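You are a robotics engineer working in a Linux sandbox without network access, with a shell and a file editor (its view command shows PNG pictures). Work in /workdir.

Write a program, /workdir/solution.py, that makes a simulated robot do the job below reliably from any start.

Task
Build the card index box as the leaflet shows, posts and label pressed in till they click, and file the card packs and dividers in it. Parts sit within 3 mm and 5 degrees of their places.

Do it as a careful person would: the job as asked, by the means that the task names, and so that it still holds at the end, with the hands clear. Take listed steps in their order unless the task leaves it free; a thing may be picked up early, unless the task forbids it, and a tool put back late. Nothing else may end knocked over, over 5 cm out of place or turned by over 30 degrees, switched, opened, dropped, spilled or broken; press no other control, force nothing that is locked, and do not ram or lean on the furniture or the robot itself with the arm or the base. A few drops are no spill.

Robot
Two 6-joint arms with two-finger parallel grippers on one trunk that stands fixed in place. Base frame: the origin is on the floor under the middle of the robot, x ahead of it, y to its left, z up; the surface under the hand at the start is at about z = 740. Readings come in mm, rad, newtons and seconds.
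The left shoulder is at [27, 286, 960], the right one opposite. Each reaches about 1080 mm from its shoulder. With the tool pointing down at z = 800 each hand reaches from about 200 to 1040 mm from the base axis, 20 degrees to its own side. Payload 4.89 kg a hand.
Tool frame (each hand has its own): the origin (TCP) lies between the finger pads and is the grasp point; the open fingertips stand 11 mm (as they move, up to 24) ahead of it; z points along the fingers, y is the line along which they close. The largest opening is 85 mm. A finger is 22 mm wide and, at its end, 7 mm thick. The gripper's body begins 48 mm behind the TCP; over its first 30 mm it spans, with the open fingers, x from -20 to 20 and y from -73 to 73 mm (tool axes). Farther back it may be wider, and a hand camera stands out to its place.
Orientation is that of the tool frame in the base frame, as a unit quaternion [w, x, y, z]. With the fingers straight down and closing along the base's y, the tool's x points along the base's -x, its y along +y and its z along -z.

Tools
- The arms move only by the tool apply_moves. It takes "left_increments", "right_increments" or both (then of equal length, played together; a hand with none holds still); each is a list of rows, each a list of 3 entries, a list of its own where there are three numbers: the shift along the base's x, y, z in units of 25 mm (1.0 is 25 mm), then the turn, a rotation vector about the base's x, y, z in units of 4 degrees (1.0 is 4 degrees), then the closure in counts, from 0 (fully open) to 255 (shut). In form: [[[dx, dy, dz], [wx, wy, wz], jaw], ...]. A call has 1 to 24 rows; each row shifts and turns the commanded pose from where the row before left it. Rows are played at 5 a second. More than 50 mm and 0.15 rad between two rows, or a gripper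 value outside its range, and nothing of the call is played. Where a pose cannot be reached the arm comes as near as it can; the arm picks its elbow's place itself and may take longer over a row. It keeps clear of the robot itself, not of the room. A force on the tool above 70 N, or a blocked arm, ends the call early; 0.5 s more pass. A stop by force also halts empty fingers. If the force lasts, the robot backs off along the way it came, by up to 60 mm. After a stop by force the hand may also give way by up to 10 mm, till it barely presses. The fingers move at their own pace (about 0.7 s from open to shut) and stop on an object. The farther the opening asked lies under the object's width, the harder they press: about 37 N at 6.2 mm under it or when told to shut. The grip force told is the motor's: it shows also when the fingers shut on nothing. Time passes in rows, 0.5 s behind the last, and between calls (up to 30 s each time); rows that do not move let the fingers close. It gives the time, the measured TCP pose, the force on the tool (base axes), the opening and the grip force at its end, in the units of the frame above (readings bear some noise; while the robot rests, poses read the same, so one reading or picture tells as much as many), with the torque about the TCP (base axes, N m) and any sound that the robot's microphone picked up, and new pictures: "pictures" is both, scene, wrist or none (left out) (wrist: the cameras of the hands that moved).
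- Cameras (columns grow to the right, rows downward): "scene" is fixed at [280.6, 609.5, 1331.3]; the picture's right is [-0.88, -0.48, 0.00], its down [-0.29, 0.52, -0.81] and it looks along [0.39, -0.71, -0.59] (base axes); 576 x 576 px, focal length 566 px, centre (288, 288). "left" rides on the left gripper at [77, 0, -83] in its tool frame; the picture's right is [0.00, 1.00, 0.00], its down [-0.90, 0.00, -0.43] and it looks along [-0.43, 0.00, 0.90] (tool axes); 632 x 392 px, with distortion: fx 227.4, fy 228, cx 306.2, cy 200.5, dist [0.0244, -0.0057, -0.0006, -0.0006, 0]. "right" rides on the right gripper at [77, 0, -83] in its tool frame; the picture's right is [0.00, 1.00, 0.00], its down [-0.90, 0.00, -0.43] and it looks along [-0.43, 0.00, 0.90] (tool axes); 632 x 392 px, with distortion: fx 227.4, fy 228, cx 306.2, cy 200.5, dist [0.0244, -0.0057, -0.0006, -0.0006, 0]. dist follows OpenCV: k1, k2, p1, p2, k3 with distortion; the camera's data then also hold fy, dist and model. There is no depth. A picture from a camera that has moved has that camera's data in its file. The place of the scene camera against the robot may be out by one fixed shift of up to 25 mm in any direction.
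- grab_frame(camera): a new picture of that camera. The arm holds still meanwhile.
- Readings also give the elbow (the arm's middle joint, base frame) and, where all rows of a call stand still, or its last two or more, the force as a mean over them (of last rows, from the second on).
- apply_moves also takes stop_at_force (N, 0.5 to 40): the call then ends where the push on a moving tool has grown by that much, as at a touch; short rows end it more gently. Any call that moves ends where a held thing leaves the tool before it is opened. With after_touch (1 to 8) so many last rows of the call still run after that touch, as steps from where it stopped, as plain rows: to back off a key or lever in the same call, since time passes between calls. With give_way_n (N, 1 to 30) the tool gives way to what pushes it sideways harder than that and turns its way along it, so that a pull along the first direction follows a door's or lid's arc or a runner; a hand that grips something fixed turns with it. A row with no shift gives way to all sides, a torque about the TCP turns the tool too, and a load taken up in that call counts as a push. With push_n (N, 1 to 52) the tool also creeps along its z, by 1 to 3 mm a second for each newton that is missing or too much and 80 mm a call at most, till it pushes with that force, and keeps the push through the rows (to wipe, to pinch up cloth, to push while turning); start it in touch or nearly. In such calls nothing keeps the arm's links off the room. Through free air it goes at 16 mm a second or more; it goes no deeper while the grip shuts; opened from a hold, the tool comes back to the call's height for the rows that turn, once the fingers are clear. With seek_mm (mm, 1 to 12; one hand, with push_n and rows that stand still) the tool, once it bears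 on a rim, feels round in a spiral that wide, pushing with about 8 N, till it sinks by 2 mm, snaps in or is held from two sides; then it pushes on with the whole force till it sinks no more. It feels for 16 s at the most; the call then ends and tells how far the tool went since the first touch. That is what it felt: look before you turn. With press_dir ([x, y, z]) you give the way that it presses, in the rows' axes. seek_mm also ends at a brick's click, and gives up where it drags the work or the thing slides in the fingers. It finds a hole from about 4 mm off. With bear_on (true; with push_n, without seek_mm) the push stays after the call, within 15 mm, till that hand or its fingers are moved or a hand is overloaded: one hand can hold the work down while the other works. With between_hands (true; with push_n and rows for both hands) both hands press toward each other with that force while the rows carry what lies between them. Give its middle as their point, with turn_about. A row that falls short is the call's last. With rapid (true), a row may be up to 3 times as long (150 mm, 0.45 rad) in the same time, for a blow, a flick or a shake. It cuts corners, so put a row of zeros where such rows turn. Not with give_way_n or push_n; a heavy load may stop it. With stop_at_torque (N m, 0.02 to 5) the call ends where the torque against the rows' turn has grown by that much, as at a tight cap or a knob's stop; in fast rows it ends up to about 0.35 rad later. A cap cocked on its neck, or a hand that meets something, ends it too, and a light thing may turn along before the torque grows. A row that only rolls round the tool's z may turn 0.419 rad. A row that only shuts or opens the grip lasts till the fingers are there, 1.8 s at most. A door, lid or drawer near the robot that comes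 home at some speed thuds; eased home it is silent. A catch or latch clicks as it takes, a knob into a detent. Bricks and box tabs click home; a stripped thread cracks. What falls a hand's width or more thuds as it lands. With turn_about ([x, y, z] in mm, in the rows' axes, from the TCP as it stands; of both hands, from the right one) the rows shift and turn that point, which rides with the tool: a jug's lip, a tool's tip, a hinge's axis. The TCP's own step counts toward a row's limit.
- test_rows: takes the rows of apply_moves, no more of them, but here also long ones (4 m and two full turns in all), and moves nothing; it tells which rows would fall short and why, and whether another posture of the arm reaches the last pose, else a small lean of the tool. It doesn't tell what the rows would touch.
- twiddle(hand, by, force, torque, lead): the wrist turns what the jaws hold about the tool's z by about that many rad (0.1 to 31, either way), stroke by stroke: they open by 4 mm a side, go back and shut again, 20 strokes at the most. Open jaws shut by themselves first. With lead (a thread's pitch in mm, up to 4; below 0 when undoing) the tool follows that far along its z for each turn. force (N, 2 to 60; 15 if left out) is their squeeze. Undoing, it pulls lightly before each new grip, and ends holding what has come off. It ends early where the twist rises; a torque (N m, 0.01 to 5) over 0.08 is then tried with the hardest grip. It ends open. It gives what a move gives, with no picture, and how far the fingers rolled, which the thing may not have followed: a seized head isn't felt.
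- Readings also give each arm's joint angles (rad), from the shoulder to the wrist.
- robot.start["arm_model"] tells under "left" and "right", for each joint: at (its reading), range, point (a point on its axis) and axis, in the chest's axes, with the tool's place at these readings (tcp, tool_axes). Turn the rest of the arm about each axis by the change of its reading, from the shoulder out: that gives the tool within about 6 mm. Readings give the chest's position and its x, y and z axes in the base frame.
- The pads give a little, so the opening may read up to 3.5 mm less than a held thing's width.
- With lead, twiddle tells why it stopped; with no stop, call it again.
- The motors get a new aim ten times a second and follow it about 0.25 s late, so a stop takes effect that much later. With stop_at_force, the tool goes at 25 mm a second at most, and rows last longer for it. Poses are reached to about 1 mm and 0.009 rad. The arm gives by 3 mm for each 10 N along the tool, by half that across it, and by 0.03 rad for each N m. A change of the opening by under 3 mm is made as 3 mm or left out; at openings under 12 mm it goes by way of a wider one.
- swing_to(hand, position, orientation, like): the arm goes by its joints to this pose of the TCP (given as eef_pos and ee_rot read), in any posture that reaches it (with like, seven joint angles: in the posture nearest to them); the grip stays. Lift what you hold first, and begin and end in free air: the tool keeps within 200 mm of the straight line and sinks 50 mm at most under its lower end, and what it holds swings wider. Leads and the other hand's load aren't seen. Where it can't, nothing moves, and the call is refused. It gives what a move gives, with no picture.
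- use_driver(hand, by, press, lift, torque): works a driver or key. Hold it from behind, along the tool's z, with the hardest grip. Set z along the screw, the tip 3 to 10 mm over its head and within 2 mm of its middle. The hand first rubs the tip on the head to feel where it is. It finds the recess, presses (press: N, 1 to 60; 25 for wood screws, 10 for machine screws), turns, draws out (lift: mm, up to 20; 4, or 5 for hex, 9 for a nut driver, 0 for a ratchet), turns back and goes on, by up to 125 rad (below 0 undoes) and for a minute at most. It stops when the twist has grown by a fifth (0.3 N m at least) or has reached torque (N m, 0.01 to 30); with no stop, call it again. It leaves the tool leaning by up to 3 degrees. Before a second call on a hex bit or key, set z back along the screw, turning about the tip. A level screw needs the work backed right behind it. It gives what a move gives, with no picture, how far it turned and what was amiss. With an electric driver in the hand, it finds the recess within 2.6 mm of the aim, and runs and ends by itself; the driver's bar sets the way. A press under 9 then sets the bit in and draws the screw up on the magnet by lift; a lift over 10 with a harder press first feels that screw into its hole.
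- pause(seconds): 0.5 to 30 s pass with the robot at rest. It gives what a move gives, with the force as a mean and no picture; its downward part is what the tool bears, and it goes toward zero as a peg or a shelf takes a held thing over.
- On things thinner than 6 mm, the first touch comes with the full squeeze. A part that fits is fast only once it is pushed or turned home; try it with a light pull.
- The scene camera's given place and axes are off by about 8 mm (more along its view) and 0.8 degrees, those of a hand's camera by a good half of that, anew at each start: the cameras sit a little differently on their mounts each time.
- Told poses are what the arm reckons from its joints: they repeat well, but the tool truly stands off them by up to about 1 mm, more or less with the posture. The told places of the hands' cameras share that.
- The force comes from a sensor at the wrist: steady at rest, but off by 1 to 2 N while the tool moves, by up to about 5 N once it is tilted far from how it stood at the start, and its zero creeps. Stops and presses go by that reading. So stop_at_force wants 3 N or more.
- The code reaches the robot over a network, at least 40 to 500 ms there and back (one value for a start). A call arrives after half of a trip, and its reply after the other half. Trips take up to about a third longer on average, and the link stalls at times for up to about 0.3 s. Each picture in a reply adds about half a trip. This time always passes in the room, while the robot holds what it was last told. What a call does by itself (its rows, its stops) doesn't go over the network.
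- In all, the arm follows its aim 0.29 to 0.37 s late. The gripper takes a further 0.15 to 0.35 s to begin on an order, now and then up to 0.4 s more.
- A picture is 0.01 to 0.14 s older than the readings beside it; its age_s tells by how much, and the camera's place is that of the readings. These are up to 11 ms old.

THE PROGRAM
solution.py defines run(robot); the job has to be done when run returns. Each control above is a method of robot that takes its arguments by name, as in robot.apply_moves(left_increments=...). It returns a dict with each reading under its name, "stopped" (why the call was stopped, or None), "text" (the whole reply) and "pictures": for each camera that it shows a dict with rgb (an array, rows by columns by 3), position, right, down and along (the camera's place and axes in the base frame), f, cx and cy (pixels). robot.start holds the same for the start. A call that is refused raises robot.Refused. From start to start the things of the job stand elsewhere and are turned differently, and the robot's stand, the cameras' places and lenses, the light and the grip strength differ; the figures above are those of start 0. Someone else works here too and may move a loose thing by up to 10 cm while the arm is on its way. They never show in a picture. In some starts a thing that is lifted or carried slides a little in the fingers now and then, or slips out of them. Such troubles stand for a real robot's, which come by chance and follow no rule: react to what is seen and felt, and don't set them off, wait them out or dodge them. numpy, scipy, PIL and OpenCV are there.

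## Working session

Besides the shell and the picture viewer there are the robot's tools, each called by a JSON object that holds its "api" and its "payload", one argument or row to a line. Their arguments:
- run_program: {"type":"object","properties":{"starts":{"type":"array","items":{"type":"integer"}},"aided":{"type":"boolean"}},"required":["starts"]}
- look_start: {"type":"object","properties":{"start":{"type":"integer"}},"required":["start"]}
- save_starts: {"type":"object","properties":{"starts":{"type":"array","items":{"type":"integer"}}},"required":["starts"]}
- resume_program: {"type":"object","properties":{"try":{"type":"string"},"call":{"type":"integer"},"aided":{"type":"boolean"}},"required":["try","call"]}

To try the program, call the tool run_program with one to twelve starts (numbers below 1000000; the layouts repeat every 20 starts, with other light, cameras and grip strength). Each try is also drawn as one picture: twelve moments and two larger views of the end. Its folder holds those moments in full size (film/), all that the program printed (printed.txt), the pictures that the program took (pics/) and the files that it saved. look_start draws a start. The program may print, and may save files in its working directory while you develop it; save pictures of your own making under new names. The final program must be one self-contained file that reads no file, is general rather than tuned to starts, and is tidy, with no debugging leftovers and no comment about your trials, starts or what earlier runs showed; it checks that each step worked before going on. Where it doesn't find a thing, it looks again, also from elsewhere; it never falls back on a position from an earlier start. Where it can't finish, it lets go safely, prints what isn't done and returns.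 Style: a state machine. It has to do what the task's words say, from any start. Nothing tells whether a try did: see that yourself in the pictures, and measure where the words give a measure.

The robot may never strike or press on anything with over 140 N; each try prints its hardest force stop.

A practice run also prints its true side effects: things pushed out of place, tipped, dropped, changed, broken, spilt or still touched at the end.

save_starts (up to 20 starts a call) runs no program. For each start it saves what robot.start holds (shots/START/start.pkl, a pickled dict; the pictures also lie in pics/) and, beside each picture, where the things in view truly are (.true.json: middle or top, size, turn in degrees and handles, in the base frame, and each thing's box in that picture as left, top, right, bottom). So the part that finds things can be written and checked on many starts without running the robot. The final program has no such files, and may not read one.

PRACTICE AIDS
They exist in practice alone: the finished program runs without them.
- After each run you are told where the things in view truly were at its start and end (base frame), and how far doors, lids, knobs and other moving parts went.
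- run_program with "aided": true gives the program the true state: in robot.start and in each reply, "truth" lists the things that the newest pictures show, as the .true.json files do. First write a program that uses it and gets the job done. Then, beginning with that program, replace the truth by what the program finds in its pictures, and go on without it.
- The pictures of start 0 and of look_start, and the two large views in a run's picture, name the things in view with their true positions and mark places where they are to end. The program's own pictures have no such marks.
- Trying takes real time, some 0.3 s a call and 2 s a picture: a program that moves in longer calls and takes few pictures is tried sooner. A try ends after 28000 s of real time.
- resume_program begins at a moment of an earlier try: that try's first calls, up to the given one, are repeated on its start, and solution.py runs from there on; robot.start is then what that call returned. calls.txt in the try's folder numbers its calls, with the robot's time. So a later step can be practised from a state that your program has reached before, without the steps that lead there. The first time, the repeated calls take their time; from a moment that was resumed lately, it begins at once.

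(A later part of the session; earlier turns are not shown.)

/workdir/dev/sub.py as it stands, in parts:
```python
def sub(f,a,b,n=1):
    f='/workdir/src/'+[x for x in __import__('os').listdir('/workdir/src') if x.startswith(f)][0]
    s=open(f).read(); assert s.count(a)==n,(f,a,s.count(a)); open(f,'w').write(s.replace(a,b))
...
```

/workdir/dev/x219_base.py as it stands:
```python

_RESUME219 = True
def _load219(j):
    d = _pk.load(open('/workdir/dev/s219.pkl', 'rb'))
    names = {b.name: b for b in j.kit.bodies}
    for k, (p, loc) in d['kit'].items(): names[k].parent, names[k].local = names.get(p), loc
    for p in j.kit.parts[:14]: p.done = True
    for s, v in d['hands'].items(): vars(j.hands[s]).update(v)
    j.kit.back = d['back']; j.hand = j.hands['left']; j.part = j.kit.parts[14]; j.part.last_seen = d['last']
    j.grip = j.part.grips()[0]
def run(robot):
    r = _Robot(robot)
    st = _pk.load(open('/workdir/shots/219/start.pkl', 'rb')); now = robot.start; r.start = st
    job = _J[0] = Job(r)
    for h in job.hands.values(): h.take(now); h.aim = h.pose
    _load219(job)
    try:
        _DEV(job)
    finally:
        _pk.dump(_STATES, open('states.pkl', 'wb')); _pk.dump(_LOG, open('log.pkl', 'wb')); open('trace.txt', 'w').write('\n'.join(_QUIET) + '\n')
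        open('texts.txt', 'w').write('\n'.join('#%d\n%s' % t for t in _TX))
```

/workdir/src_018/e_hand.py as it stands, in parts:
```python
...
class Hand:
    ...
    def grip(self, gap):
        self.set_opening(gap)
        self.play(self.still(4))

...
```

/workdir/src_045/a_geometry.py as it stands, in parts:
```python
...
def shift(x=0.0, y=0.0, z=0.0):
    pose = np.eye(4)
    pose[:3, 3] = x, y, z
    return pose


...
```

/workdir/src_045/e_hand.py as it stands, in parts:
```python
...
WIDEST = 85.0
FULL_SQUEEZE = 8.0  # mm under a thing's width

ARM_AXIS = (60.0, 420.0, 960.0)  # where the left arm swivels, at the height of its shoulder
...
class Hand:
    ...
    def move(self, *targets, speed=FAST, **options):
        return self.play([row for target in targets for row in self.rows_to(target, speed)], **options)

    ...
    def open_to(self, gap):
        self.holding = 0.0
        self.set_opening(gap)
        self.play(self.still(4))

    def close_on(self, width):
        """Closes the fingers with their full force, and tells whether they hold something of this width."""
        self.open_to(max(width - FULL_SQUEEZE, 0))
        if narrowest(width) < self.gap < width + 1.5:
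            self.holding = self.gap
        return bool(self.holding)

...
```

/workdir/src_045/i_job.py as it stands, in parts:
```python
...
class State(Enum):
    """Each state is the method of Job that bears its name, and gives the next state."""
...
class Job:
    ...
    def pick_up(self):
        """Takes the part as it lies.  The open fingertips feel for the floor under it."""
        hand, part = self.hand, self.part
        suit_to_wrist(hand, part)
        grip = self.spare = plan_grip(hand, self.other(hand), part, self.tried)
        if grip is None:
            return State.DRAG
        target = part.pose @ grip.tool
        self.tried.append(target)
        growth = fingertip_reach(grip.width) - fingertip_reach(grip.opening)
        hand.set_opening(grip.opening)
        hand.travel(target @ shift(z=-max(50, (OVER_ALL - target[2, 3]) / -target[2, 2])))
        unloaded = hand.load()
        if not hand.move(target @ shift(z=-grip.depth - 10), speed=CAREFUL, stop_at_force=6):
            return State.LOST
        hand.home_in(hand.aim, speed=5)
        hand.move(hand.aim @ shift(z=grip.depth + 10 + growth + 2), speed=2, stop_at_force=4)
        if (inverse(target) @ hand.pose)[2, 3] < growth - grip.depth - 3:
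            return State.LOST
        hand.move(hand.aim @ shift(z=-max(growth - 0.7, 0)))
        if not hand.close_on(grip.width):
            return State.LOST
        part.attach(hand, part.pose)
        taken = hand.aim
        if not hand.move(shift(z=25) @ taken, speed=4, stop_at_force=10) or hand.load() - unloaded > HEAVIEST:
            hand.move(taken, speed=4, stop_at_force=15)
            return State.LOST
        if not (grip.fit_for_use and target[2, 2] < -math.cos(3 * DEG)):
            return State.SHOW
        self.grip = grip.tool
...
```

```bash
cd /workdir; head -9 runs/048_start219/printed.txt; grep -c "left the tool" runs/0[23]*/texts.txt | grep -v ":0"; grep -h -B1 -A3 "plan w" runs/0[23]*/trace.txt runs/04[0-2]*/trace.txt | grep "plan w" | cut -c1-100
```

```text
variant 1.26 0 3 at [736.5  181.05 759.23] truth [ 1.1 -0.2  0.3 -0.1 90. ] sup 0.95
   touch   off(tool) [ 0.64 -0.08  3.77  0.02  0.16 -0.36] F [0.3 0.3 0.1] T [-0.04  0.03  0.02] gap 85.2 sq 0.6
   closed  off(tool) [ 0.58 -0.38  1.07 -0.    0.   -0.45] F [-0.56  0.03  1.84] T [ 0.03 -0.08  0.  ] gap 79.6 sq 18.0
   lifted  off(tool) [  0.88  -0.44 -22.73   0.02   0.16  -0.45] F [-0.5  0.  -0.8] T [ 0.   -0.08 -0.01] gap 79.6 sq 17.9
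variant 0 0 8 at [737.8  181.2  759.22] truth [ 1.3 -0.2  0.6 -0.2 90. ] sup 0.96
   touch   off(tool) [-0.04  0.25  3.75 -0.   -0.    0.27] F [-1.   0.3  2.7] T [-0.04 -0.16  0.02] gap 85.2 sq 0.1
   closed  off(tool) [ 0.11 -0.59 -2.35  0.89 -0.    0.11] F [-1.84  0.73 10.46] T [-0.06 -0.35 -0.03] gap 70.5 sq 8.0
variant -1.5 0 8 at [744.78 179.67 759.2 ] truth [ 0.8 -0.2  0.6  0.1 90. ] sup 0.96
   touch   off(tool) [-0.03 -0.9   3.34  0.03  0.32 -0.19] F [-1.1  0.3  2.3] T [-0.02 -0.15 -0.01] gap 85.2 sq 0.3
runs/024_start114/texts.txt:1
runs/025_start13/texts.txt:1
runs/025_start2/texts.txt:1
runs/026_start15/texts.txt:1
runs/031_start114/texts.txt:1
runs/031_start15/texts.txt:3
runs/031_start2/texts.txt:1
runs/034_start13/texts.txt:9
runs/035_start13/texts.txt:1
runs/036_start13/texts.txt:2
runs/036_start15/texts.txt:1
runs/037_start200/texts.txt:1
    plan w16 o28 d9 tip [ 0. -1. 27.] tilt 0 clr 6.6 43.5 at [551.55 -94.07 770.1 ]
    plan w50 o62 d4 tip [ 0. -2. 17.] tilt 2 clr 4.2 9.8 at [ 641.44 -125.44  769.84]
    plan w50 o62 d4 tip [ 0. -2. 17.] tilt 0 clr 1.5 105.1 at [441.9    1.2  760.94]
    plan w80 o85 d4 tip [13. -3. 40.] tilt 0 clr 2.1 9.4 at [689.92 118.77 768.53]
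    plan w58 o70 d1 tip [-44.  -0.  29.] tilt 2 clr 2.3 81.0 at [395.37  34.09 761.42]
    plan w58 o70 d1 tip [44. -0. 29.] tilt 0 clr 3.2 17.9 at [486.7   14.46 761.05]
    plan w80 o85 d4 tip [31.  3. 40.] tilt 9 clr 11.0 22.2 at [693.42 321.18 764.71]
    plan w80 o85 d4 tip [31.  3. 40.] tilt 11 clr 11.2 6.1 at [703.52 316.89 765.1 ]
    plan w22 o34 d4 tip [ 0.  0. 72.] tilt 19 clr 60.7 5.2 at [733.27  19.76 845.98]
    plan w58 o70 d1 tip [44. -0. 29.] tilt 22 clr 0.4 91.8 at [490.34 200.6  773.36]
    plan w58 o70 d1 tip [50. -0. 29.] tilt 0 clr 3.0 4.8 at [675.17 148.7  778.69]
    plan w2 o14 d4 tip [56.  0.  4.] tilt 49 clr 53.5 3.5 at [682.15 170.58 840.04]
    plan w80 o85 d1 tip [-31.   0.  40.] tilt 0 clr 1.3 81.1 at [432.39  42.74 752.71]
    plan w80 o85 d1 tip [31.  0. 40.] tilt 0 clr 0.9 53.7 at [496.13  42.81 752.33]
    plan w58 o70 d1 tip [-44.  -0.  29.] tilt 0 clr 2.4 1.5 at [715.72 148.77 778.21]
    plan w58 o70 d1 tip [-44.  -0.  29.] tilt 0 clr 2.8 50.1 at [527.71 288.58 778.55]
```

```bash
cd /workdir/dev; grep -n "Shape((" ../src/b_shapes.py; cat > e53.py <<'EOF'
from sub import *
sub('e_', "FULL_SQUEEZE = 8.0  # mm under a thing's width\n", "FULL_SQUEEZE, LIGHT_SQUEEZE = 8.0, 5.0  # mm under a thing's width\n")
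sub('e_', '''    def close_on(self, width):
        """Closes the fingers with their full force, and tells whether they hold something of this width."""
        self.open_to(max(width - FULL_SQUEEZE, 0))
''', '''    def close_on(self, width, squeeze=FULL_SQUEEZE):
        """Closes the fingers, and tells whether they hold something of this width."""
        self.open_to(max(width - squeeze, 0))
''')
sub('i_', '''        """Takes the part as it lies.  The open fingertips feel for the floor under it."""
''', '''        """Takes the part as it lies.  The open fingertips feel for the floor under it, and bear on that a
        little more at each attempt.  A thin part is pinched lightly by its edges, lest it spring out."""
''')
sub('i_', '''        hand.move(hand.aim @ shift(z=-max(growth - 0.7, 0)))
        if not hand.close_on(grip.width):
''', '''        hand.move(hand.aim @ shift(z=-max(growth - 0.7 * min(len(self.tried), 4), 0)))
        by_edges = part.shape.size[1] < 4 < grip.width
        if not hand.close_on(grip.width, LIGHT_SQUEEZE if by_edges else FULL_SQUEEZE):
''')
EOF
grep -q LIGHT_SQUEEZE ../src/e_hand.py || python3 e53.py
cat > x219b.py <<'EOF'

def _DEV(j):
    j.shaken = j.kit.parts[9:14]
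    Job.calibrate = lambda self: State.LOCATE
    j.run()
EOF
cd ..; dev/build.sh dev/x219_base.py dev/x219b.py
```

```text
87:    shape = Shape((178, 167, BASE_TOP), 2.5)
100:    shape = Shape((170, 290, height), 3)
108:    shape = Shape((16, 16, 68), 1.5)
121:    shape = Shape((50, 5, 34), 1.5)
131:    shape = Shape((span, 3, 58), 2.5, line=52)
137:    shape = Shape((127, 2, 98), 2.5)
147:    shape = Shape((127, 22, 76), 3, line=7)
163:    shape, tip = Shape((22, gap, 37), 1.0), fingertip_reach(gap)
174:    shape, tip = Shape((42, 140, 110), 1.0), fingertip_reach(gap)
```

{"api": "resume_program", "payload": {
  "try": "045_start219",
  "call": 501
}}

```text
start 219: the program ran to its end; ended at 1422 s after 176 calls; force stops 0; side effects: none; picture: runs/049_start219/film.png
truly, at the start (base frame, mm): index box base middle [732.0, -54.0, 748.0], turned -166.0 degrees; long box panel middle [630.0, 205.0, 775.0], turned -90.0 degrees; short box panel middle [672.0, 205.0, 775.0], turned -90.0 degrees; long box panel middle [714.0, 205.0, 775.0], turned -90.0 degrees; short box panel middle [756.0, 205.0, 775.0], turned -90.0 degrees; red divider middle [795.0, 205.0, 795.0], turned -90.0 degrees; blue divider middle [837.0, 205.0, 795.0], turned -90.0 degrees; green divider middle [879.0, 205.0, 795.0], turned -90.0 degrees; pink card pack middle [869.0, -265.0, 784.0], turned -90.0 degrees; blue card pack middle [813.0, -265.0, 784.0], turned -90.0 degrees; green card pack middle [757.0, -265.0, 784.0], turned -90.0 degrees; grooved corner post middle [695.0, -199.0, 780.0], turned -90.0 degrees; grooved corner post middle [695.0, -243.0, 780.0], turned -90.0 degrees; grooved corner post middle [695.0, -287.0, 780.0], turned -90.0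 degrees; grooved corner post middle [695.0, -331.0, 780.0], turned -90.0 degrees; brass label holder middle [637.0, -265.0, 763.0], turned -90.0 degrees
truly, at the end (base frame, mm): index box base middle [733.0, -54.0, 748.0], turned -166.0 degrees; long box panel middle [750.0, -121.0, 785.0], turned -166.0 degrees; short box panel middle [808.0, -43.0, 785.0], turned -76.0 degrees; long box panel middle [720.0, -1.0, 785.0], turned -166.0 degrees; short box panel middle [663.0, -80.0, 785.0], turned 104.0 degrees; red divider middle [722.0, -12.0, 797.0], turned -166.0 degrees; blue divider middle [731.0, -48.0, 797.0], turned -166.0 degrees; green divider middle [740.0, -82.0, 797.0], turned -166.0 degrees; pink card pack middle [727.0, -30.0, 790.0], turned -166.0 degrees; blue card pack middle [735.0, -65.0, 790.0], turned -166.0 degrees; green card pack middle [744.0, -100.0, 790.0], turned -166.0 degrees; grooved corner post middle [823.0, -103.0, 782.0], turned -166.0 degrees; grooved corner post middle [677.0, -140.0, 782.0], turned -166.0 degrees; grooved corner post middle [792.0, 17.0, 782.0], turned -166.0 degrees; grooved corner post middle [647.0, -20.0, 782.0], turned -166.0 degrees; brass label holder middle [715.0, 18.0, 765.0], turned -166.0 degrees
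The box is built and filled.
```

```bash
cd /workdir; cp dev/final_045.txt solution.py; r=$(ls -d runs/*_start219 | tail -1); grep -v "^   #\|^    at \|^      fit\|^    look" $r/trace.txt | cut -c1-150 | head -90; grep -A10 "plan w" $r/trace.txt | grep "#" | cut -c1-170
```

```text
LOCATE red divider @0
    located (array([745.44, 180.09, 759.01]), array([ 0.,  1., -0.]), 'sup 0.97')
PICK_UP red divider @8
    plan w80 o85 d1 tip [ 0.  0. 40.] tilt 0 clr 2.5 53.1 at [745.44 180.09 771.95]
SHOW red divider @19
LOST red divider @21
LOCATE red divider @24
    located (array([477.93, -31.37, 740.07]), array([ 0.,  1., -0.]), 'sup 0.98')
PICK_UP red divider @33
    plan w80 o85 d1 tip [ 0.  0. 40.] tilt 0 clr 1.5 84.9 at [477.94 -31.38 753.01]
SHOW red divider @42
    in hand True sup 0.88 [-1.24 -0.27  0.35  0.2  -0.31 -0.68]
HAND_OVER red divider @50
CARRY red divider @57
GAUGE red divider @60
ALIGN red divider @63
  -> off seat [ 3.3  -0.19 21.87 -0.04 -5.45 -0.08]
INSERT red divider @65
SEAT red divider @67
RELEASE red divider @71
  -> off seat [0. 0. 0. 0. 0. 0.]
CHECK red divider @73
    lean red divider -6.00 score 1.28 top 1.00 
  -> off seat [0. 0. 0. 0. 0. 0.]
STRAIGHTEN red divider @75
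    lean red divider -6.00 score 2.52 top 0.88 
CHECK red divider @91
    lean red divider -0.50 score 1.20 top 0.89 
  -> off seat [0. 0. 0. 0. 0. 0.]
STRAIGHTEN red divider @93
    lean red divider -0.50 score 2.43 top 0.93 
NEXT_STEP red divider @96
REVIEW red divider @96
CHECK pink pack @96
    present pink pack check True 0.83 0.67
  -> off seat [0. 0. 0. 0. 0. 0.]
NEXT_STEP pink pack @98
REVIEW pink pack @98
CHECK blue divider @99
    lean blue divider 4.50 score 1.28 top 0.93 
  -> off seat [0. 0. 0. 0. 0. 0.]
STRAIGHTEN blue divider @101
    lean blue divider 4.50 score 2.65 top 0.93 
CHECK blue divider @120
    lean blue divider -0.25 score 1.20 top 0.95 
  -> off seat [0. 0. 0. 0. 0. 0.]
STRAIGHTEN blue divider @122
    lean blue divider -0.25 score 2.55 top 0.97 
NEXT_STEP blue divider @125
REVIEW blue divider @125
CHECK red divider @125
    lean red divider -0.25 score 1.31 top 0.97 
  -> off seat [0. 0. 0. 0. 0. 0.]
STRAIGHTEN red divider @127
    lean red divider -0.25 score 2.62 top 0.99 
NEXT_STEP red divider @130
REVIEW red divider @130
CHECK blue pack @131
    present blue pack check True 0.91 0.83
  -> off seat [0. 0. 0. 0. 0. 0.]
NEXT_STEP blue pack @133
REVIEW blue pack @133
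CHECK green divider @134
    lean green divider 4.00 score 1.32 top 0.92 
  -> off seat [0. 0. 0. 0. 0. 0.]
STRAIGHTEN green divider @136
    lean green divider 4.00 score 2.45 top 0.92 
CHECK green divider @156
    lean green divider 0.00 score 1.29 top 0.96 
  -> off seat [0. 0. 0. 0. 0. 0.]
STRAIGHTEN green divider @158
    lean green divider -0.25 score 2.51 top 1.00 
NEXT_STEP green divider @161
REVIEW green divider @161
CHECK red divider @161
    lean red divider -0.25 score 1.35 top 0.97 
  -> off seat [0. 0. 0. 0. 0. 0.]
STRAIGHTEN red divider @163
    lean red divider -0.50 score 2.60 top 0.98 
NEXT_STEP red divider @166
REVIEW red divider @166
CHECK blue divider @166
    lean blue divider -0.25 score 1.23 top 0.95 
  -> off seat [0. 0. 0. 0. 0. 0.]
STRAIGHTEN blue divider @168
    lean blue divider -0.25 score 2.54 top 0.97 
NEXT_STEP blue divider @171
REVIEW blue divider @171
CHECK green pack @172
    present green pack check True 0.85 0.73
   #9 t1060 l 18  [744.8 180.2 890.1] e [-0.64  0.08  0.1 ] F [0.2 0.5 0.4] T [-0.07  0.02  0.01] gap 85.2 0.1  
   #10 t1061 l 3  [744.7 180.3 890.2] e [-0.74  0.18  0.2 ] F [0.  0.5 0.3] T [-0.07 -0.02  0.01] gap 85.2 0.1  
   #11 t1066 l 9 {'stop_at_force': 6} [744.6 180.3 782.9] e [-0.84  0.21 -0.05] F [-0.8  0.1 -0.3] T [-0.01 -0.12  0.02] gap 85.2 0.0  
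   #12 t1067 l 1  [744.7 180.3 783.1] e [-0.74  0.21  0.15] F [-0.8  0.1 -0.3] T [-0.01 -0.12  0.02] gap 85.2 0.0  
   #13 t1068 l 1  [744.7 180.3 783.1] e [-1.48  0.41  0.31] F [-0.6  0.2 -0.3] T [-0.01 -0.1   0.02] gap 85.2 0.0  
   #14 t1069 l 1  [745.2 179.5 782.9] e [-1.72 -0.18  0.26] F [-1.   0.3  0.2] T [-0.04 -0.16  0.02] gap 85.2 0.1  
   #15 t1072 l 8 {'stop_at_force': 4} [745.7 180.  768.3] e [-1.22  0.32  0.62] F [-1.   0.5  0.5] T [-0.06 -0.13  0.01] gap 85.2 0.0 stopped in row 8 (left hand): touch;
   #16 t1072 l 1  [745.8 180.  769.6] e [0.1  0.   0.04] F [-0.7  0.2  0.4] T [-0.02 -0.11  0.01] gap 85.2 0.0  
   #17 t1074 l 4  [745.9 179.9 771.1] e [ 0.2  -0.1   1.54] F [-0.8  0.6  3. ] T [-0.07 -0.1  -0.01] gap 79.6 17.8  
   #18 t1076 l 7 {'stop_at_force': 10} [745.9 179.8 794.9] e [ 0.2  -0.2   0.34] F [ 0.   0.8 -0.6] T [-0.11 -0.02 -0.02] gap 79.6 17.5  
   #34 t1140 l 24  [477.9 -30.9 890.5] e [-0.14  0.56  0.5 ] F [-0.9  0.  -0.2] T [ 0.01 -0.14  0.02] gap 85.2 0.0  
   #35 t1141 l 3  [477.8 -30.7 890.6] e [-0.24  0.76  0.6 ] F [-0.7 -0.2 -0.3] T [ 0.02 -0.12  0.02] gap 85.2 0.1  
   #36 t1147 l 11 {'stop_at_force': 6} [477.9 -30.9 764.3] e [-0.05  0.48  0.29] F [ 0.   0.2 -0.1] T [-0.05 -0.01  0.02] gap 85.2 0.1  
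   #37 t1148 l 1  [477.8 -30.9 764.4] e [-0.15  0.48  0.39] F [ 0.   0.6 -0.1] T [-0.09 -0.02  0.03] gap 85.2 0.0  
   #38 t1150 l 8 {'stop_at_force': 4} [477.9 -31.1 750.7] e [-0.04  0.27  1.65] F [-0.6  0.4  0.7] T [-0.06 -0.1   0.01] gap 85.2 0.1 stopped in row 8 (left hand): touch;
   #39 t1151 l 1  [477.9 -31.1 750.7] e [ 0.    0.   -0.56] F [-0.7  0.3  1. ] T [-0.04 -0.11  0.02] gap 85.2 0.0  
   #40 t1153 l 4  [478.  -30.9 753.1] e [0.1  0.2  1.84] F [-1.   0.4  4.4] T [ 0.19 -0.02  0.01] gap 79.6 18.0  
   #41 t1155 l 7 {'stop_at_force': 10} [477.8 -30.2 776. ] e [-0.1   0.9  -0.26] F [ 0.7 -0.8 -1.2] T [ 0.11  0.09 -0.02] gap 79.6 18.2  
   #42 t1156 l 3  [477.8 -30.2 776. ] e [-0.1   0.9  -0.26] F [ 0.8 -0.8 -1.3] T [ 0.12  0.1  -0.01] gap 79.6 17.8  
```

```bash
cd /workdir; r=runs/049_start219; grep -A7 "^SHOW" $r/trace.txt | cut -c1-260; grep -A9 "^HAND_OVER" $r/trace.txt | cut -c1-200; awk '/^#21$/,/^#22$/' $r/texts.txt | grep -v "^right\|chest" | cut -c1-250; for t in runs/030_start12 runs/036_start13; do grep -A16 "plan w80" $t/trace.txt | grep -A5 "^SHOW" | cut -c1-200; done
```

```text
SHOW red divider @19
   #20 t1083 l 24  [561.2  78.1 975.2] e [127.67  71.63  66.05] F [-0.7  0.2 -0.9] T [-0.04 -0.1   0.  ] gap 79.6 17.2  
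   #21 t1087 l 16  [432.2   6.5 910.2] e [-1.33  0.03  1.05] F [-0.3  0.4  1.2] T [-0.03  0.08  0.  ] gap 75.1 0.0 stopped in row 16 (left hand): the held thing left the tool; {'heard': 'thud', 'stopped in row 16 (left hand)': 'the held thing left the tool; th
LOST red divider @21
   #22 t1089 r 5  [ 600.3 -420.2 1170.5] e [-0.1  0.2 -0.1] F [ 0.2  0.1 -0.3] T [-0.05  0.04  0.01] gap 85.2 0.2  
   #23 t1090 l 5  [406.9  31.7 945.4] e [-0.29  0.29 -0.21] F [ 0.2  0.  -0.8] T [-0.13 -0.03 -0.02] gap 75.1 0.1  
   #24 t1091 r 2  [ 600.1 -419.5 1119.6] e [ 0.1  0.5 -0.4] F [-0.3  0.4 -0.8] T [-0.09 -0.02  0.02] gap 85.2 0.1  
LOCATE red divider @24
--
SHOW red divider @42
   #43 t1160 l 15  [432.7   7.4 909.4] e [-0.83  0.93  0.25] F [-0.2  0.4  0.1] T [-0.1   0.   -0.01] gap 79.6 17.8  
   #44 t1166 r 24  [ 518.  -138.9  982.5] e [-0.07 -0.27 -0.7 ] F [-1.2 -0.2 -1.9] T [ 0.08  0.02 -0.08] gap 85.2 0.1  
   #45 t1166 r 1  [ 518.  -138.9  982.3] e [-0.07 -0.27 -0.9 ] F [-0.7  0.4 -2.1] T [ 0.04  0.07 -0.02] gap 85.2 0.0  
   #46 t1167 r 1  [ 518.  -138.9  982.3] e [-0.07 -0.27 -0.9 ] F [-0.8  0.  -1.9] T [ 0.06  0.06 -0.05] gap 85.2 0.0  
    look 8
   #47 t1168 r 2  [ 493.3 -112.5 1019.4] e [-0.07  1.05  0.69] F [-0.9  0.4 -1.8] T [ 0.04  0.04 -0.04] gap 85.2 0.2  
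   #48 t1169 r 1  [ 493.4 -113.2 1019. ] e [0.03 0.35 0.29] F [-1.   0.5 -1.6] T [-0.01  0.02 -0.03] gap 85.2 0.0  
HAND_OVER red divider @50
   #51 t1174 r 5  [ 494.1 -112.6 1019.2] e [-0.24  0.89  0.86] F [-1.3 -0.3 -1.4] T [ 0.04 -0.01 -0.11] gap 16.0 0.1  
   #52 t1177 r 7  [456.7 -76.3 966.7] e [0.22 0.48 0.27] F [-1.2 -0.4 -1.6] T [ 0.08  0.   -0.09] gap 16.0 0.0  
   #53 t1179 r 9 {'stop_at_force': 5} [443.7 -64.2 948.2] e [ 0.52 -0.32  0.01] F [-1.6 -0.1 -1.6] T [ 0.07 -0.04 -0.11] gap 16.0 0.1  
   #54 t1181 r 4  [443.4 -63.9 948.4] e [ 0.22 -0.02  0.21] F [-1.6 -0.5 -0.5] T [ 0.09 -0.09 -0.06] gap 2.0 31.7  
   #55 t1183 l 4  [433.2   7.2 909.1] e [-0.33  0.73 -0.05] F [-0.2  0.   0.5] T [-0.03  0.03  0.03] gap 85.2 0.0  
   #56 t1185 l 5  [408.6  32.2 944.5] e [ 0.07  0.73 -0.  ] F [ 0.1 -1.1 -0.4] T [0.03 0.   0.06] gap 85.2 0.1  
   #57 t1190 l 24  [ 600.2  420.8 1119.4] e [ 0.2  0.8 -0.6] F [-0.7 -0.4 -0.9] T [ 0.06 -0.12  0.01] gap 85.2 0.0  
CARRY red divider @57
   #58 t1196 r 24  [747.9  -6.8 981.2] e [-33.64  -7.21   0.96] F [-0.4 -0.4 -1.3] T [ 0.03 -0.04  0.  ] gap 2.0 31.5  
#21
time_s: 1086.9
left_eef_pos: [432.2, 6.5, 910.2]
left_ee_rot: [0.353, 0.853, 0.356, 0.146]
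left_wrist_force: [-0.3, 0.4, 1.2]
left_ft_torque: [-0.03, 0.08, 0.0]
left_finger_gap: 75.1
left_gripper_force: 0.0
left_joint angles: [0.508, 0.293, 0.0, 2.409, 3.466, 1.379, -1.765]
left_elbow: [164.1, 354.1, 1367.2]
left joints allow a turn about the tool's z of: [1.222, -4.712]
heard: thud
stopped in row 16 (left hand): the held thing left the tool; the commanded pose is now the measured one
#22
SHOW red divider @220
   #221 t545 l 24  [590.4  73.6 974.4] e [140.09  63.56  67.37] F [-0.2  0.7 -0.5] T [-0.11 -0.02  0.  ] gap 80.0 32.0  
   #222 t551 l 24  [465.4  15.7 974.9] e [15.09  5.66 67.87] F [-0.4  0.6 -0.6] T [-0.16 -0.07 -0.03] gap 80.0 32.4  
   #223 t553 l 5  [450.4   8.6 906.9] e [ 0.09 -1.44 -0.13] F [-1.2  0.7 -0.5] T [-0.14 -0.15  0.08] gap 80.0 31.9  
   #224 t557 r 14  [ 422.   -91.8 1056.2] e [ 0.18 -0.96  0.64] F [-3.6  1.   1. ] T [-0.26 -0.4  -0.38] gap 85.2 0.1  
   #225 t558 r 1  [ 422.2  -92.  1056.2] e [ 0.38 -1.16  0.64] F [-3.3  1.4  0.9] T [-0.29 -0.37 -0.35] gap 85.2 0.1  
SHOW blue divider @433
   #434 t1090 l 22  [406.6   6.1 914.5] e [-0.1  -0.24 -0.25] F [-1.6  1.6 -0.4] T [-0.21 -0.17  0.1 ] gap 80.0 39.0  
   #435 t1094 r 14  [ 478.   -75.2 1054.3] e [-0.16  0.95 -0.03] F [-1.4 -1.1  0.4] T [ 0.   -0.13 -0.15] gap 85.2 0.1  
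   #436 t1095 r 1  [ 478.2  -75.4 1054.3] e [ 0.04  0.75 -0.03] F [-1.3 -1.1  0.9] T [-0.04 -0.14 -0.15] gap 85.2 0.0  
    look 84
   #437 t1097 r 2  [ 469.3 -112.9 1020.4] e [-1.05 -0.17 -0.75] F [-0.4 -0.4  1.2] T [-0.12 -0.03 -0.03] gap 85.2 0.0  
```

```bash
cd /workdir; ls; md5sum solution.py dev/final_045.txt; diff -r src src_045; cat dev/build.sh; cat dev/ends.py | head -80
```

```text
dev
pics
runs
shots
solution.py
src
src_018
src_027
src_031
src_036
src_040
src_042
src_044
src_045
start0
1e86ae1d1f4993e389936e383ff54c8b  solution.py
1e86ae1d1f4993e389936e383ff54c8b  dev/final_045.txt
diff -r src/e_hand.py src_045/e_hand.py
10c10
< FULL_SQUEEZE, LIGHT_SQUEEZE = 8.0, 5.0  # mm under a thing's width
---
> FULL_SQUEEZE = 8.0  # mm under a thing's width
160,162c160,162
<     def close_on(self, width, squeeze=FULL_SQUEEZE):
<         """Closes the fingers, and tells whether they hold something of this width."""
<         self.open_to(max(width - squeeze, 0))
---
>     def close_on(self, width):
>         """Closes the fingers with their full force, and tells whether they hold something of this width."""
>         self.open_to(max(width - FULL_SQUEEZE, 0))
diff -r src/i_job.py src_045/i_job.py
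450,451c450
<         """Takes the part as it lies.  The open fingertips feel for the floor under it, and bear on that a
<         little more at each attempt.  A thin part is pinched lightly by its edges, lest it spring out."""
---
>         """Takes the part as it lies.  The open fingertips feel for the floor under it."""
469,471c468,469
<         hand.move(hand.aim @ shift(z=-max(growth - 0.7 * min(len(self.tried), 4), 0)))
<         by_edges = part.shape.size[1] < 4 < grip.width
<         if not hand.close_on(grip.width, LIGHT_SQUEEZE if by_edges else FULL_SQUEEZE):
---
>         hand.move(hand.aim @ shift(z=-max(growth - 0.7, 0)))
>         if not hand.close_on(grip.width):
#!/bin/bash
# usage: build.sh [extra.py ...] (development build) | build.sh final
cd /workdir
if [ "$1" = final ]; then cat src/[0a-y]_*.py > solution.py; else cat src/[0a-y]_*.py dev/hook.py "$@" > solution.py; fi
python3 -m py_compile solution.py && rm -rf __pycache__
import numpy as np
from lib import Kit
# order: base, back, left, front, right panels, red, blue, green dividers, pink, blue, green packs, posts 1-4, label
E={
206:"615 24 748 -155;644 -39 785 -155;686 49 785 -65;592 74 785 -155;550 -14 785 115;597 63 797 -155;612 29 797 -155;627 -3 797 -155;604 47 790 -155;619 14 790 -155;634 -18 790 25;712 -7 782 -155;576 -70 782 -155;659 106 782 -155;524 42 782 -155;583 92 765 -155",
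208:"627 10 748 -101;695 -4 785 -101;648 82 785 -11;574 20 785 -101;620 -65 785 169;585 19 797 -101;621 11 797 -101;655 4 797 -101;603 16 790 -101;638 9 790 -101;673 2 790 -101;709 70 782 -101;681 -77 782 -101;587 94 782 -101;559 -53 782 -101;554 24 765 -101",
211:"671 13 748 178;669 -56 785 178;746 3 785 -92;673 67 785 178;596 8 785 88;673 56 797 178;671 20 797 178;670 -17 797 178;672 38 790 178;670 2 790 178;669 -34 790 178;744 -59 782 178;594 -54 782 178;748 65 782 178;598 70 782 178;674 88 765 178",
215:"665 0 748 159;640 -65 785 159;732 -34 785 -111;684 51 785 159;592 20 785 69;680 39 797 159;667 7 797 159;654 -28 797 159;674 23 790 159;661 -11 790 159;648 -44 790 159;710 -92 782 159;570 -38 782 159;754 24 782 159;614 78 782 159;691 70 765 159",
217:"557 -54 748 -9;567 15 785 -9;483 -35 785 82;548 -108 785 -8;632 -57 785 -99;550 -97 797 -9;556 -61 797 -9;561 -25 797 -9;554 -79 790 -9;558 -43 790 -9;564 -7 790 171;493 26 782 -9;641 4 782 -9;474 -97 782 -8;623 -119 782 -8;546 -128 765 -8",
218:"610 23 748 -8;618 91 785 -7;537 40 785 82;602 -31 785 -8;685 20 785 -98;603 -20 797 -8;609 15 797 -8;613 52 797 -8;606 -2 790 -8;610 34 790 -8;616 69 790 -8;544 101 782 -7;693 82 782 -8;528 -21 782 -8;677 -41 782 -8;600 -51 765 -7",
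219:"733 -54 748 -166;750 -121 785 -166;808 -43 785 -76;720 -1 785 -166;663 -80 785 104;837 159 759 -101;732 -51 797 -166;741 -86 797 -166;727 -30 790 -166;735 -65 790 -166;744 -100 790 -166;823 -103 782 -166;677 -140 782 -166;792 17 782 -166;647 -20 782 -166;715 18 765 -166",
223:"656 27 748 -140;700 -27 785 -140;718 69 785 -50;621 69 785 -140;603 -27 785 130;628 60 797 -140;650 32 797 -140;674 4 797 -140;640 46 790 -140;662 18 790 -140;686 -9 790 -140;758 21 782 -140;642 -75 782 -140;678 117 782 -140;563 21 782 -141;608 84 765 -140",
226:"614 22 748 -154;645 -41 785 -154;685 48 785 -64;591 71 785 -154;550 -18 785 116;597 60 797 -154;611 27 797 -154;627 -5 797 -154;603 44 790 -154;619 12 790 -154;635 -20 790 26;712 -8 782 -154;578 -73 782 -154;658 104 782 -154;523 38 782 -154;582 89 765 -154",
227:"716 -81 748 -117;778 -112 785 -118;757 -18 785 -28;668 -55 785 -117;688 -150 785 153;679 -61 797 -118;710 -78 797 -118;742 -95 797 -118;694 -69 790 -118;726 -85 790 -117;758 -102 790 -117;812 -46 782 -117;743 -179 782 -117;702 11 782 -117;633 -122 782 -117;650 -46 765 -118",
236:"666 17 748 -89;736 19 785 -89;672 92 785 1;612 16 785 -89;675 -58 785 -179;623 17 797 -89;659 17 797 -89;695 17 797 -89;642 16 790 -89;678 17 790 -89;713 17 790 -89;734 94 782 -89;737 -56 782 -89;610 91 782 -88;613 -59 782 -89;592 16 765 -89"}
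N=['back panel','left panel','front panel','right panel','red divider','blue divider','green divider','pink pack','blue pack','green pack','post 1','post 2','post 3','post 4','label holder']
P={p.name:p for p in Kit().parts}
def report(E):
  for k,s in E.items():
    A=np.array([r.split() for r in s.split(';')],float); t=np.radians(A[0,3]); R=np.array([[np.cos(t),-np.sin(t)],[np.sin(t),np.cos(t)]])
    out=[]
    for n,a in zip(N,A[1:]):
        p=P[n]; d=np.r_[(a[:2]-A[0,:2])@R-p.seat[:2,3],a[2]-740-p.seat[2,3]-p.shape.size[2]/2]
        yaw=(a[3]-A[0,3]-np.degrees(np.arctan2(p.seat[1,0],p.seat[0,0]))+90)%180-90
        out.append((round(float(np.linalg.norm(d)),1),n,abs(round(float(yaw)))))
    print(k,'worst',sorted(out,reverse=True)[:3],'max yaw',max(o[2] for o in out))
if __name__=='__main__': report(E)
```

```bash
cd /workdir; md5sum solution.py; awk 'length>120' solution.py | wc -l; grep -nE "truth|open\(|imwrite|pickle|np\.save|\.save\(" solution.py | head; ls runs | tail -20; for d in runs/045_*; do echo "== $d $(wc -l < $d/calls.txt) calls, $(ls $d/pics | grep -c png) pics"; head -c 600 $d/printed.txt; done; head -30 runs/045_start208/calls.txt; ls runs/045_start208
```

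```text
1e86ae1d1f4993e389936e383ff54c8b  solution.py
0
044_start202
044_start204
044_start205
044_start206
044_start213
044_start214
045_start206
045_start208
045_start211
045_start215
045_start217
045_start218
045_start219
045_start223
045_start226
045_start227
045_start236
047_start219
048_start219
049_start219
== runs/045_start206 763 calls, 135 pics
The box is built and filled.
== runs/045_start208 659 calls, 111 pics
The box is built and filled.
== runs/045_start211 748 calls, 132 pics
The box is built and filled.
== runs/045_start215 702 calls, 119 pics
The box is built and filled.
== runs/045_start217 622 calls, 115 pics
The box is built and filled.
== runs/045_start218 661 calls, 114 pics
The box is built and filled.
== runs/045_start219 767 calls, 141 pics
Cannot go on: too many attempts at the red divider.
Not done, or not confirmed: green pack, green divider, blue pack, blue divider, pink pack, red divider.
== runs/045_start223 678 calls, 129 pics
The box is built and filled.
== runs/045_start226 550 calls, 109 pics
The box is built and filled.
== runs/045_start227 617 calls, 109 pics
The box is built and filled.
== runs/045_start236 692 calls, 121 pics
The box is built and filled.
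1 2.4 s apply_moves
2 5.1 s apply_moves
3 6.0 s apply_moves
4 9.4 s apply_moves
5 10.3 s apply_moves
6 13.7 s apply_moves
7 14.6 s apply_moves
8 16.4 s apply_moves
9 17.3 s apply_moves
10 20.9 s apply_moves
11 21.8 s apply_moves
12 25.2 s apply_moves
13 26.1 s apply_moves
14 27.9 s apply_moves
15 28.8 s apply_moves
16 33.5 s apply_moves
17 34.3 s apply_moves
18 39.0 s apply_moves
19 42.5 s apply_moves
20 43.4 s apply_moves
21 46.5 s apply_moves
22 47.4 s apply_moves
23 50.8 s apply_moves
24 51.7 s apply_moves
25 53.5 s apply_moves
26 54.4 s apply_moves
27 57.8 s apply_moves
28 58.7 s apply_moves
29 62.2 s apply_moves
30 63.0 s apply_moves
calls.txt
film
film.png
pics
printed.txt
solution.py
```

```bash
cd /workdir; sed -n 1,330p src_045/i_job.py
```

```text
# --------------------------------------------------------------------------
# The job
# --------------------------------------------------------------------------

MOST_VISITS = 14  # to one state for one part
MOST_PINCHES = 8  # at one divider, before the work goes on and comes back to it
MOST_CHECKS = 140  # of all parts together
OVER_ALL = TABLE + 150  # a height at which the fingers are clear of all parts
CLEARANCE = 25.0  # under a part that is carried
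CORNER_INSET = 4.0  # a divider's first corner goes in this far from the end of its slit
TIPPING_HEIGHT, TIPPING_STROKE = 60.0, 14.5  # of a pack's foot that tips a divider back
UPRIGHT = 1.6 * DEG  # a divider that leans more may slide away
LOOSE_GAP = 6.0  # of the fingers that set a divider upright
HEAVIEST = 3.5  # N; a greater load is more than the part

# Offsets (along, across, skew) at which a part is offered again when it has not gone in
ACROSS = ((0, -1, 0), (0, 1, 0), (0, -2, 0), (0, 2, 0))
AROUND = ((0, 0, 0), (0.8, 0, 0), (-0.8, 0, 0), (0, 0.5, 0), (0, -0.5, 0), (0, 0, 0.5), (0, 0, -0.5),
          (1.6, 0, 0), (-1.6, 0, 0))


class State(Enum):
    """Each state is the method of Job that bears its name, and gives the next state."""
    CALIBRATE = auto()
    NEXT_STEP = auto()
    FIND = auto()
    GRASP = auto()
    CARRY = auto()
    MAKE_ROOM = auto()
    GAUGE = auto()
    ALIGN = auto()
    INSERT = auto()
    FEEL = auto()
    SEAT = auto()
    SETTLE = auto()
    RELEASE = auto()
    PRESS = auto()
    CHECK = auto()
    STRAIGHTEN = auto()
    LOST = auto()
    LOCATE = auto()
    PICK_UP = auto()
    DRAG = auto()
    LAY_DOWN = auto()
    SHOW = auto()
    HAND_OVER = auto()
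    REVIEW = auto()
    GIVE_UP = auto()
    FINISH = auto()
    DONE = auto()


class Job:
    def __init__(self, robot):
        self.robot, self.kit = robot, Kit()
        self.base = self.kit.base
        self.hands = {side: Hand(robot, side, self.kit) for side in ("left", "right")}
        self.hand = self.part = None
        self.grip = None  # the tool in the part's frame, as it is meant to hold the part
        self.held = None  # the part in the tool's frame, as it was taken
        self.spare, self.tried = None, []  # the grip on a fallen part, and the tool poses tried at it
        self.visits = Counter()
        self.shaken, self.checks = [], 0  # the parts to be checked again, and how many checks were made
        self.side_scores = 0.0  # of a divider's leans, as seen from its side

    def run(self):
        state = State.CALIBRATE
        while state is not State.DONE:
            try:
                self.visits[state] += 1
                if self.visits[state] > MOST_VISITS:
                    raise Trouble(f"too many attempts at the {self.part.name}")
                state = getattr(self, state.name.lower())()
            except Slipped:
                state = State.FINISH if self.visits[State.GIVE_UP] else State.CHECK if self.part.done else State.LOST
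            except (Trouble, ValueError, self.robot.Refused) as trouble:
                print(f"Cannot go on: {trouble}.")
                state = {State.GIVE_UP: State.FINISH, State.FINISH: State.DONE}.get(state, State.GIVE_UP)
        left = [part.name for part in self.kit.parts if not part.done or part in self.shaken]
        print(f"Not done, or not confirmed: {', '.join(left)}." if left else "The box is built and filled.")

    # ---- helpers

    def use(self, hand):
        """Parks the other hand, and goes on with this one."""
        if hand is not self.hand:
            self.other(hand).park()
            self.hand = hand

    def take_up(self, part):
        self.part, self.tried = part, []
        self.visits.clear()
        self.use(self.hands[part.kind.side])

    def note_shaking(self, *kinds):
        self.shaken = [part for part in self.kit.on(self.base)
                       if (part.kind in kinds or part in self.shaken) and part is not self.part]

    def other(self, hand):
        return self.hands["right" if hand.side == "left" else "left"]

    def must_find(self, holder):
        if not search(self.hand, holder):
            raise Trouble(f"the {holder.name} was not found")

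    def seat_pose(self):
        return self.base.pose @ self.part.seat

    def best_grip(self):
        """Of the two ways round to hold the part, the one that strains the wrist less."""
        roll, part = self.hand.roll, self.part
        return min(part.grips(), key=lambda grip: max(abs(roll(self.seat_pose() @ grip)),
                                                      abs(roll(part.pose @ grip)) - 30 * DEG))

    def look_at_part(self):
        """A picture from above the part and a little to one side."""
        part = self.part
        above = levelled(part.pose, part.pose[2, 3]) @ shift(-part.grip_x, 0, 45) @ self.grip
        self.hand.travel(above @ shift(-35 if part.shape.size[0] > 100 else 0, -50 * np.sign(above[0, 1]), 0))
        return self.hand.look()

    def take_hold(self, hand):
        """Notes that the part is in this hand: square between the pads, and otherwise as it stood."""
        part = self.part
        x, _, z, _, pitch, _ = to_vector(inverse(part.pose @ self.grip) @ hand.pose)
        part.parent, part.local = hand, inverse(self.grip @ shift(x, 0, z) @ turn(y=pitch))
        self.held = part.local

    def look_at_held(self):
        """Fits the held part and the base to a new picture, and tells whether the base is there."""
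        view = self.hand.look()
        self.part.local = self.held
        fit([view], [self.part], self.part, IN_HAND, centre=shift(*self.grip[:3, 3]))
        return track(view, self.kit, self.base)

    def clear_height(self):
        """The height at which the part's foot clears all that stands between its rack and the base."""
        others = [part for part in self.kit.parts if part.known and part.parent in (self.part.rack, self.base, None)]
        return max(part.pose[2, 3] + part.shape.size[2] for part in others) + CLEARANCE

    def leading_point(self):
        """The point of the part's foot that goes in first, as a frame in the part's."""
        part = self.part
        x, y = part.shape.size[:2] / 2
        return shift(math.copysign(x, part.grip_x) * bool(part.kind.pitch), -y * bool(part.kind.lean))

    def goal(self, height):
        """Where the part is on its way in, this far from the seat."""
        kind, lead = self.part.kind, self.leading_point()
        end = np.sign(lead[0, 3])
        slant = shift(-end * CORNER_INSET, 3 * kind.lean) @ turn(x=kind.lean, y=end * kind.pitch)
        rim = lead @ shift(z=kind.entry)
        return self.seat_pose() @ rim @ slant @ shift(z=height) @ inverse(rim)

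    def tool_for(self, height):
        return self.goal(height) @ inverse(self.part.local)

    def height_over_seat(self):
        return (inverse(self.seat_pose()) @ self.part.pose @ self.leading_point())[2, 3]

    def entered(self):
        return self.height_over_seat() < self.part.kind.entry - 2.5

    def line_up(self, goal, tolerance=0.25):
        """Corrects the aim until the readings put the part's foot at the goal."""
        hand, part, lead = self.hand, self.part, self.leading_point()
        for attempt in range(6):
            foot = part.pose @ lead
            error = to_vector(inverse(foot) @ goal @ lead)
            skew = abs(error[5]) * part.shape.size[0] / 2
            if attempt and max(abs(error[0]) / 1.5, abs(error[1]), skew, abs(error[2]) / 4) < tolerance:
                return
            error[3:5] *= length(error[3:5]) > 0.5 * DEG
            error[5] *= skew > 0.2
            aim = foot @ from_vector(error) @ inverse(foot) @ hand.aim
            hand.move(shift(z=4) @ aim, aim, speed=6)

    def advance(self, height, **options):
        """Moves the part along its own height till it is this far over the seat; False at a touch."""
        step = self.part.pose[:3, 2] * (height - self.height_over_seat())
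        return self.hand.move(shift(*step) @ self.hand.aim, **options)

    def poke(self, along=0.0, across=0.0, skew=0.0):
        """Offers the part to its seat, and tells whether it went in."""
        kind = self.part.kind
        self.line_up(self.goal(kind.entry + 2) @ shift(along, across) @ turn(z=2 * skew / self.part.shape.size[0]))
        self.advance(kind.entry - 5.5, speed=GENTLE, stop_at_force=kind.push)
        return self.entered()

    def retry(self):
        """Draws the part back.  By turns, the other hand looks at it or the base is searched for anew."""
        part = self.part
        self.advance(max(self.height_over_seat(), part.kind.entry) + 15, speed=CAREFUL)
        if self.visits[State.CARRY] % 2:
            self.spare = Grip(self.grip, part.shape.size[1], part.kind.opening, part.kind.depth, fit_for_use=True)
            return State.SHOW
        search(self.hand, self.base)
        return State.CARRY

    def inspect(self, pose, grip):
        """Holds the part out at this pose for the other hand, which looks at it from behind this grip."""
        giver, taker, part = self.hand, self.other(self.hand), self.part
        giver.travel(pose)
        taker.set_opening(WIDEST)
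        views, gripper = [], Body("gripper", gripper_shape(giver.gap), local=giver.pose)
        for aside in (50, 0, -50):
            taker.travel(part.pose @ grip @ shift(0, aside, -100), 0 if views else TRAVEL_HEIGHT)
            views.append(taker.look())
            views[-1].bodies = [gripper, part]
        return find_in_hand(views, part, giver)

    def set_down(self, hand):
        """Lowers what the hand holds till it touches the bare table."""
        target = shift(*MEETING) @ DOWN
        hand.travel(target)
        lowest = transform(self.part.pose, self.part.shape.points)[:, 2].min()
        hand.move(shift(z=TABLE - lowest - 20) @ target, speed=4, stop_at_force=4)

    # ---- states: getting ready

    def calibrate(self):
        kit = self.kit
        for hand, rack in ((self.hands["left"], kit.panel_rack), (self.hands["right"], kit.card_rack)):
            self.use(hand)
            for _ in range(4):
                hand.mount = hand.told_mount
                self.must_find(self.base)
                if calibrate_camera(hand):
                    break
            else:
                raise Trouble(f"the {hand.side} camera could not be calibrated")
            self.must_find(rack)
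        kit.back = (kit.card_rack.pose[0, 3] + kit.panel_rack.pose[0, 3]) / 2 + LEAFLET_BEHIND
        return State.NEXT_STEP

    def next_step(self):
        waiting = [part for part in self.kit.parts if not part.done]
        if not waiting:
            return State.REVIEW
        self.take_up(waiting[0])
        self.note_shaking(DIVIDER)
        return State.FIND

    # ---- states: fetching a part

    def find(self):
        part = self.part
        part.local = part.slot
        self.grip = self.best_grip()
        self.hand.set_opening(part.kind.opening)
        view = self.look_at_part()
        if not track(view, self.kit, part.rack):
            self.must_find(part.rack)
            return State.FIND
        if stands_in_place(view, part):
            return State.GRASP
        part.local = part.slot
        part.lose()
        return State.LOCATE

    def grasp(self):
        hand, part = self.hand, self.part
        part.attach(part.parent, levelled(part.pose, part.pose[2, 3]))
        target = part.pose @ self.grip
        hand.move(shift(z=45) @ target, speed=25)
        if not (hand.move(target, speed=5, stop_at_force=8) and hand.close_on(part.shape.size[1])):
            return State.LOST
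        self.take_hold(hand)
        hand.move(shift(z=20) @ hand.aim, speed=5)
        return State.CARRY

    def carry(self):
        target = self.tool_for(self.clear_height() - self.seat_pose()[2, 3])
        self.hand.travel(target, target[2, 3])
        if not self.look_at_held():
            self.must_find(self.base)
            return State.CARRY
        behind = [part for part in self.kit.on(self.base) if part.kind is DIVIDER]
        return State.MAKE_ROOM if self.part.kind is PACK and behind else State.GAUGE

    # ---- states: putting it in

    def make_room(self):
        """The pack's foot tips the divider behind it back, out of the way of the fingers."""
        start = self.tool_for(TIPPING_HEIGHT)
        if not self.hand.move(start, speed=10, stop_at_force=5):
            return self.retry()
        self.hand.move(shift(*self.seat_pose()[:3, 1] * TIPPING_STROKE) @ start, speed=2, stop_at_force=3)
        return State.GAUGE

    def gauge(self):
        """Touches the rim beside the seat, which tells how far the part sticks out of the fingers."""
        part, entry = self.part, self.part.kind.entry
        beside = shift(y=-5.5 if part.kind is PACK else -3.5)
        if not self.hand.move(self.goal(entry + 16) @ beside @ inverse(part.local), speed=10, stop_at_force=5):
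            return self.retry()
        self.line_up(self.goal(entry + 12) @ beside, 0.6)
        if self.advance(entry - 4, speed=GENTLE, stop_at_force=4):
            return self.retry()
        slide = self.height_over_seat() - entry
        if part.kind is PACK and slide > 1.2:
            part.local = self.held
            fit_sag(self.hand.look(), part, slide)
            self.held = part.local
        elif abs(slide) > 0.8:
            part.local = self.held = self.held @ shift(z=-slide)
        return State.ALIGN

    def align(self):
        self.hand.move(shift(z=4) @ self.hand.aim, self.tool_for(self.part.kind.entry + 8), speed=10)
        return State.INSERT if self.look_at_held() else self.retry()

    def insert(self):
        self.hand.clicked = False
        return State.SEAT if self.poke() else State.FEEL

    def feel(self):
        """Feels for the seat round the place where the part has met the rim."""
        kind = self.part.kind
        if kind.clicks:
            self.hand.play(self.hand.still(2), push_n=8, seek_mm=4)
        else:
            any(self.poke(*offset) for offset in (ACROSS if kind.pitch else AROUND))
        return State.SEAT if self.entered() else self.retry()

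    def seat(self):
        hand, part = self.hand, self.part
        if part.kind.pitch:
            lead = self.leading_point()
            end = np.sign(lead[0, 3])
```

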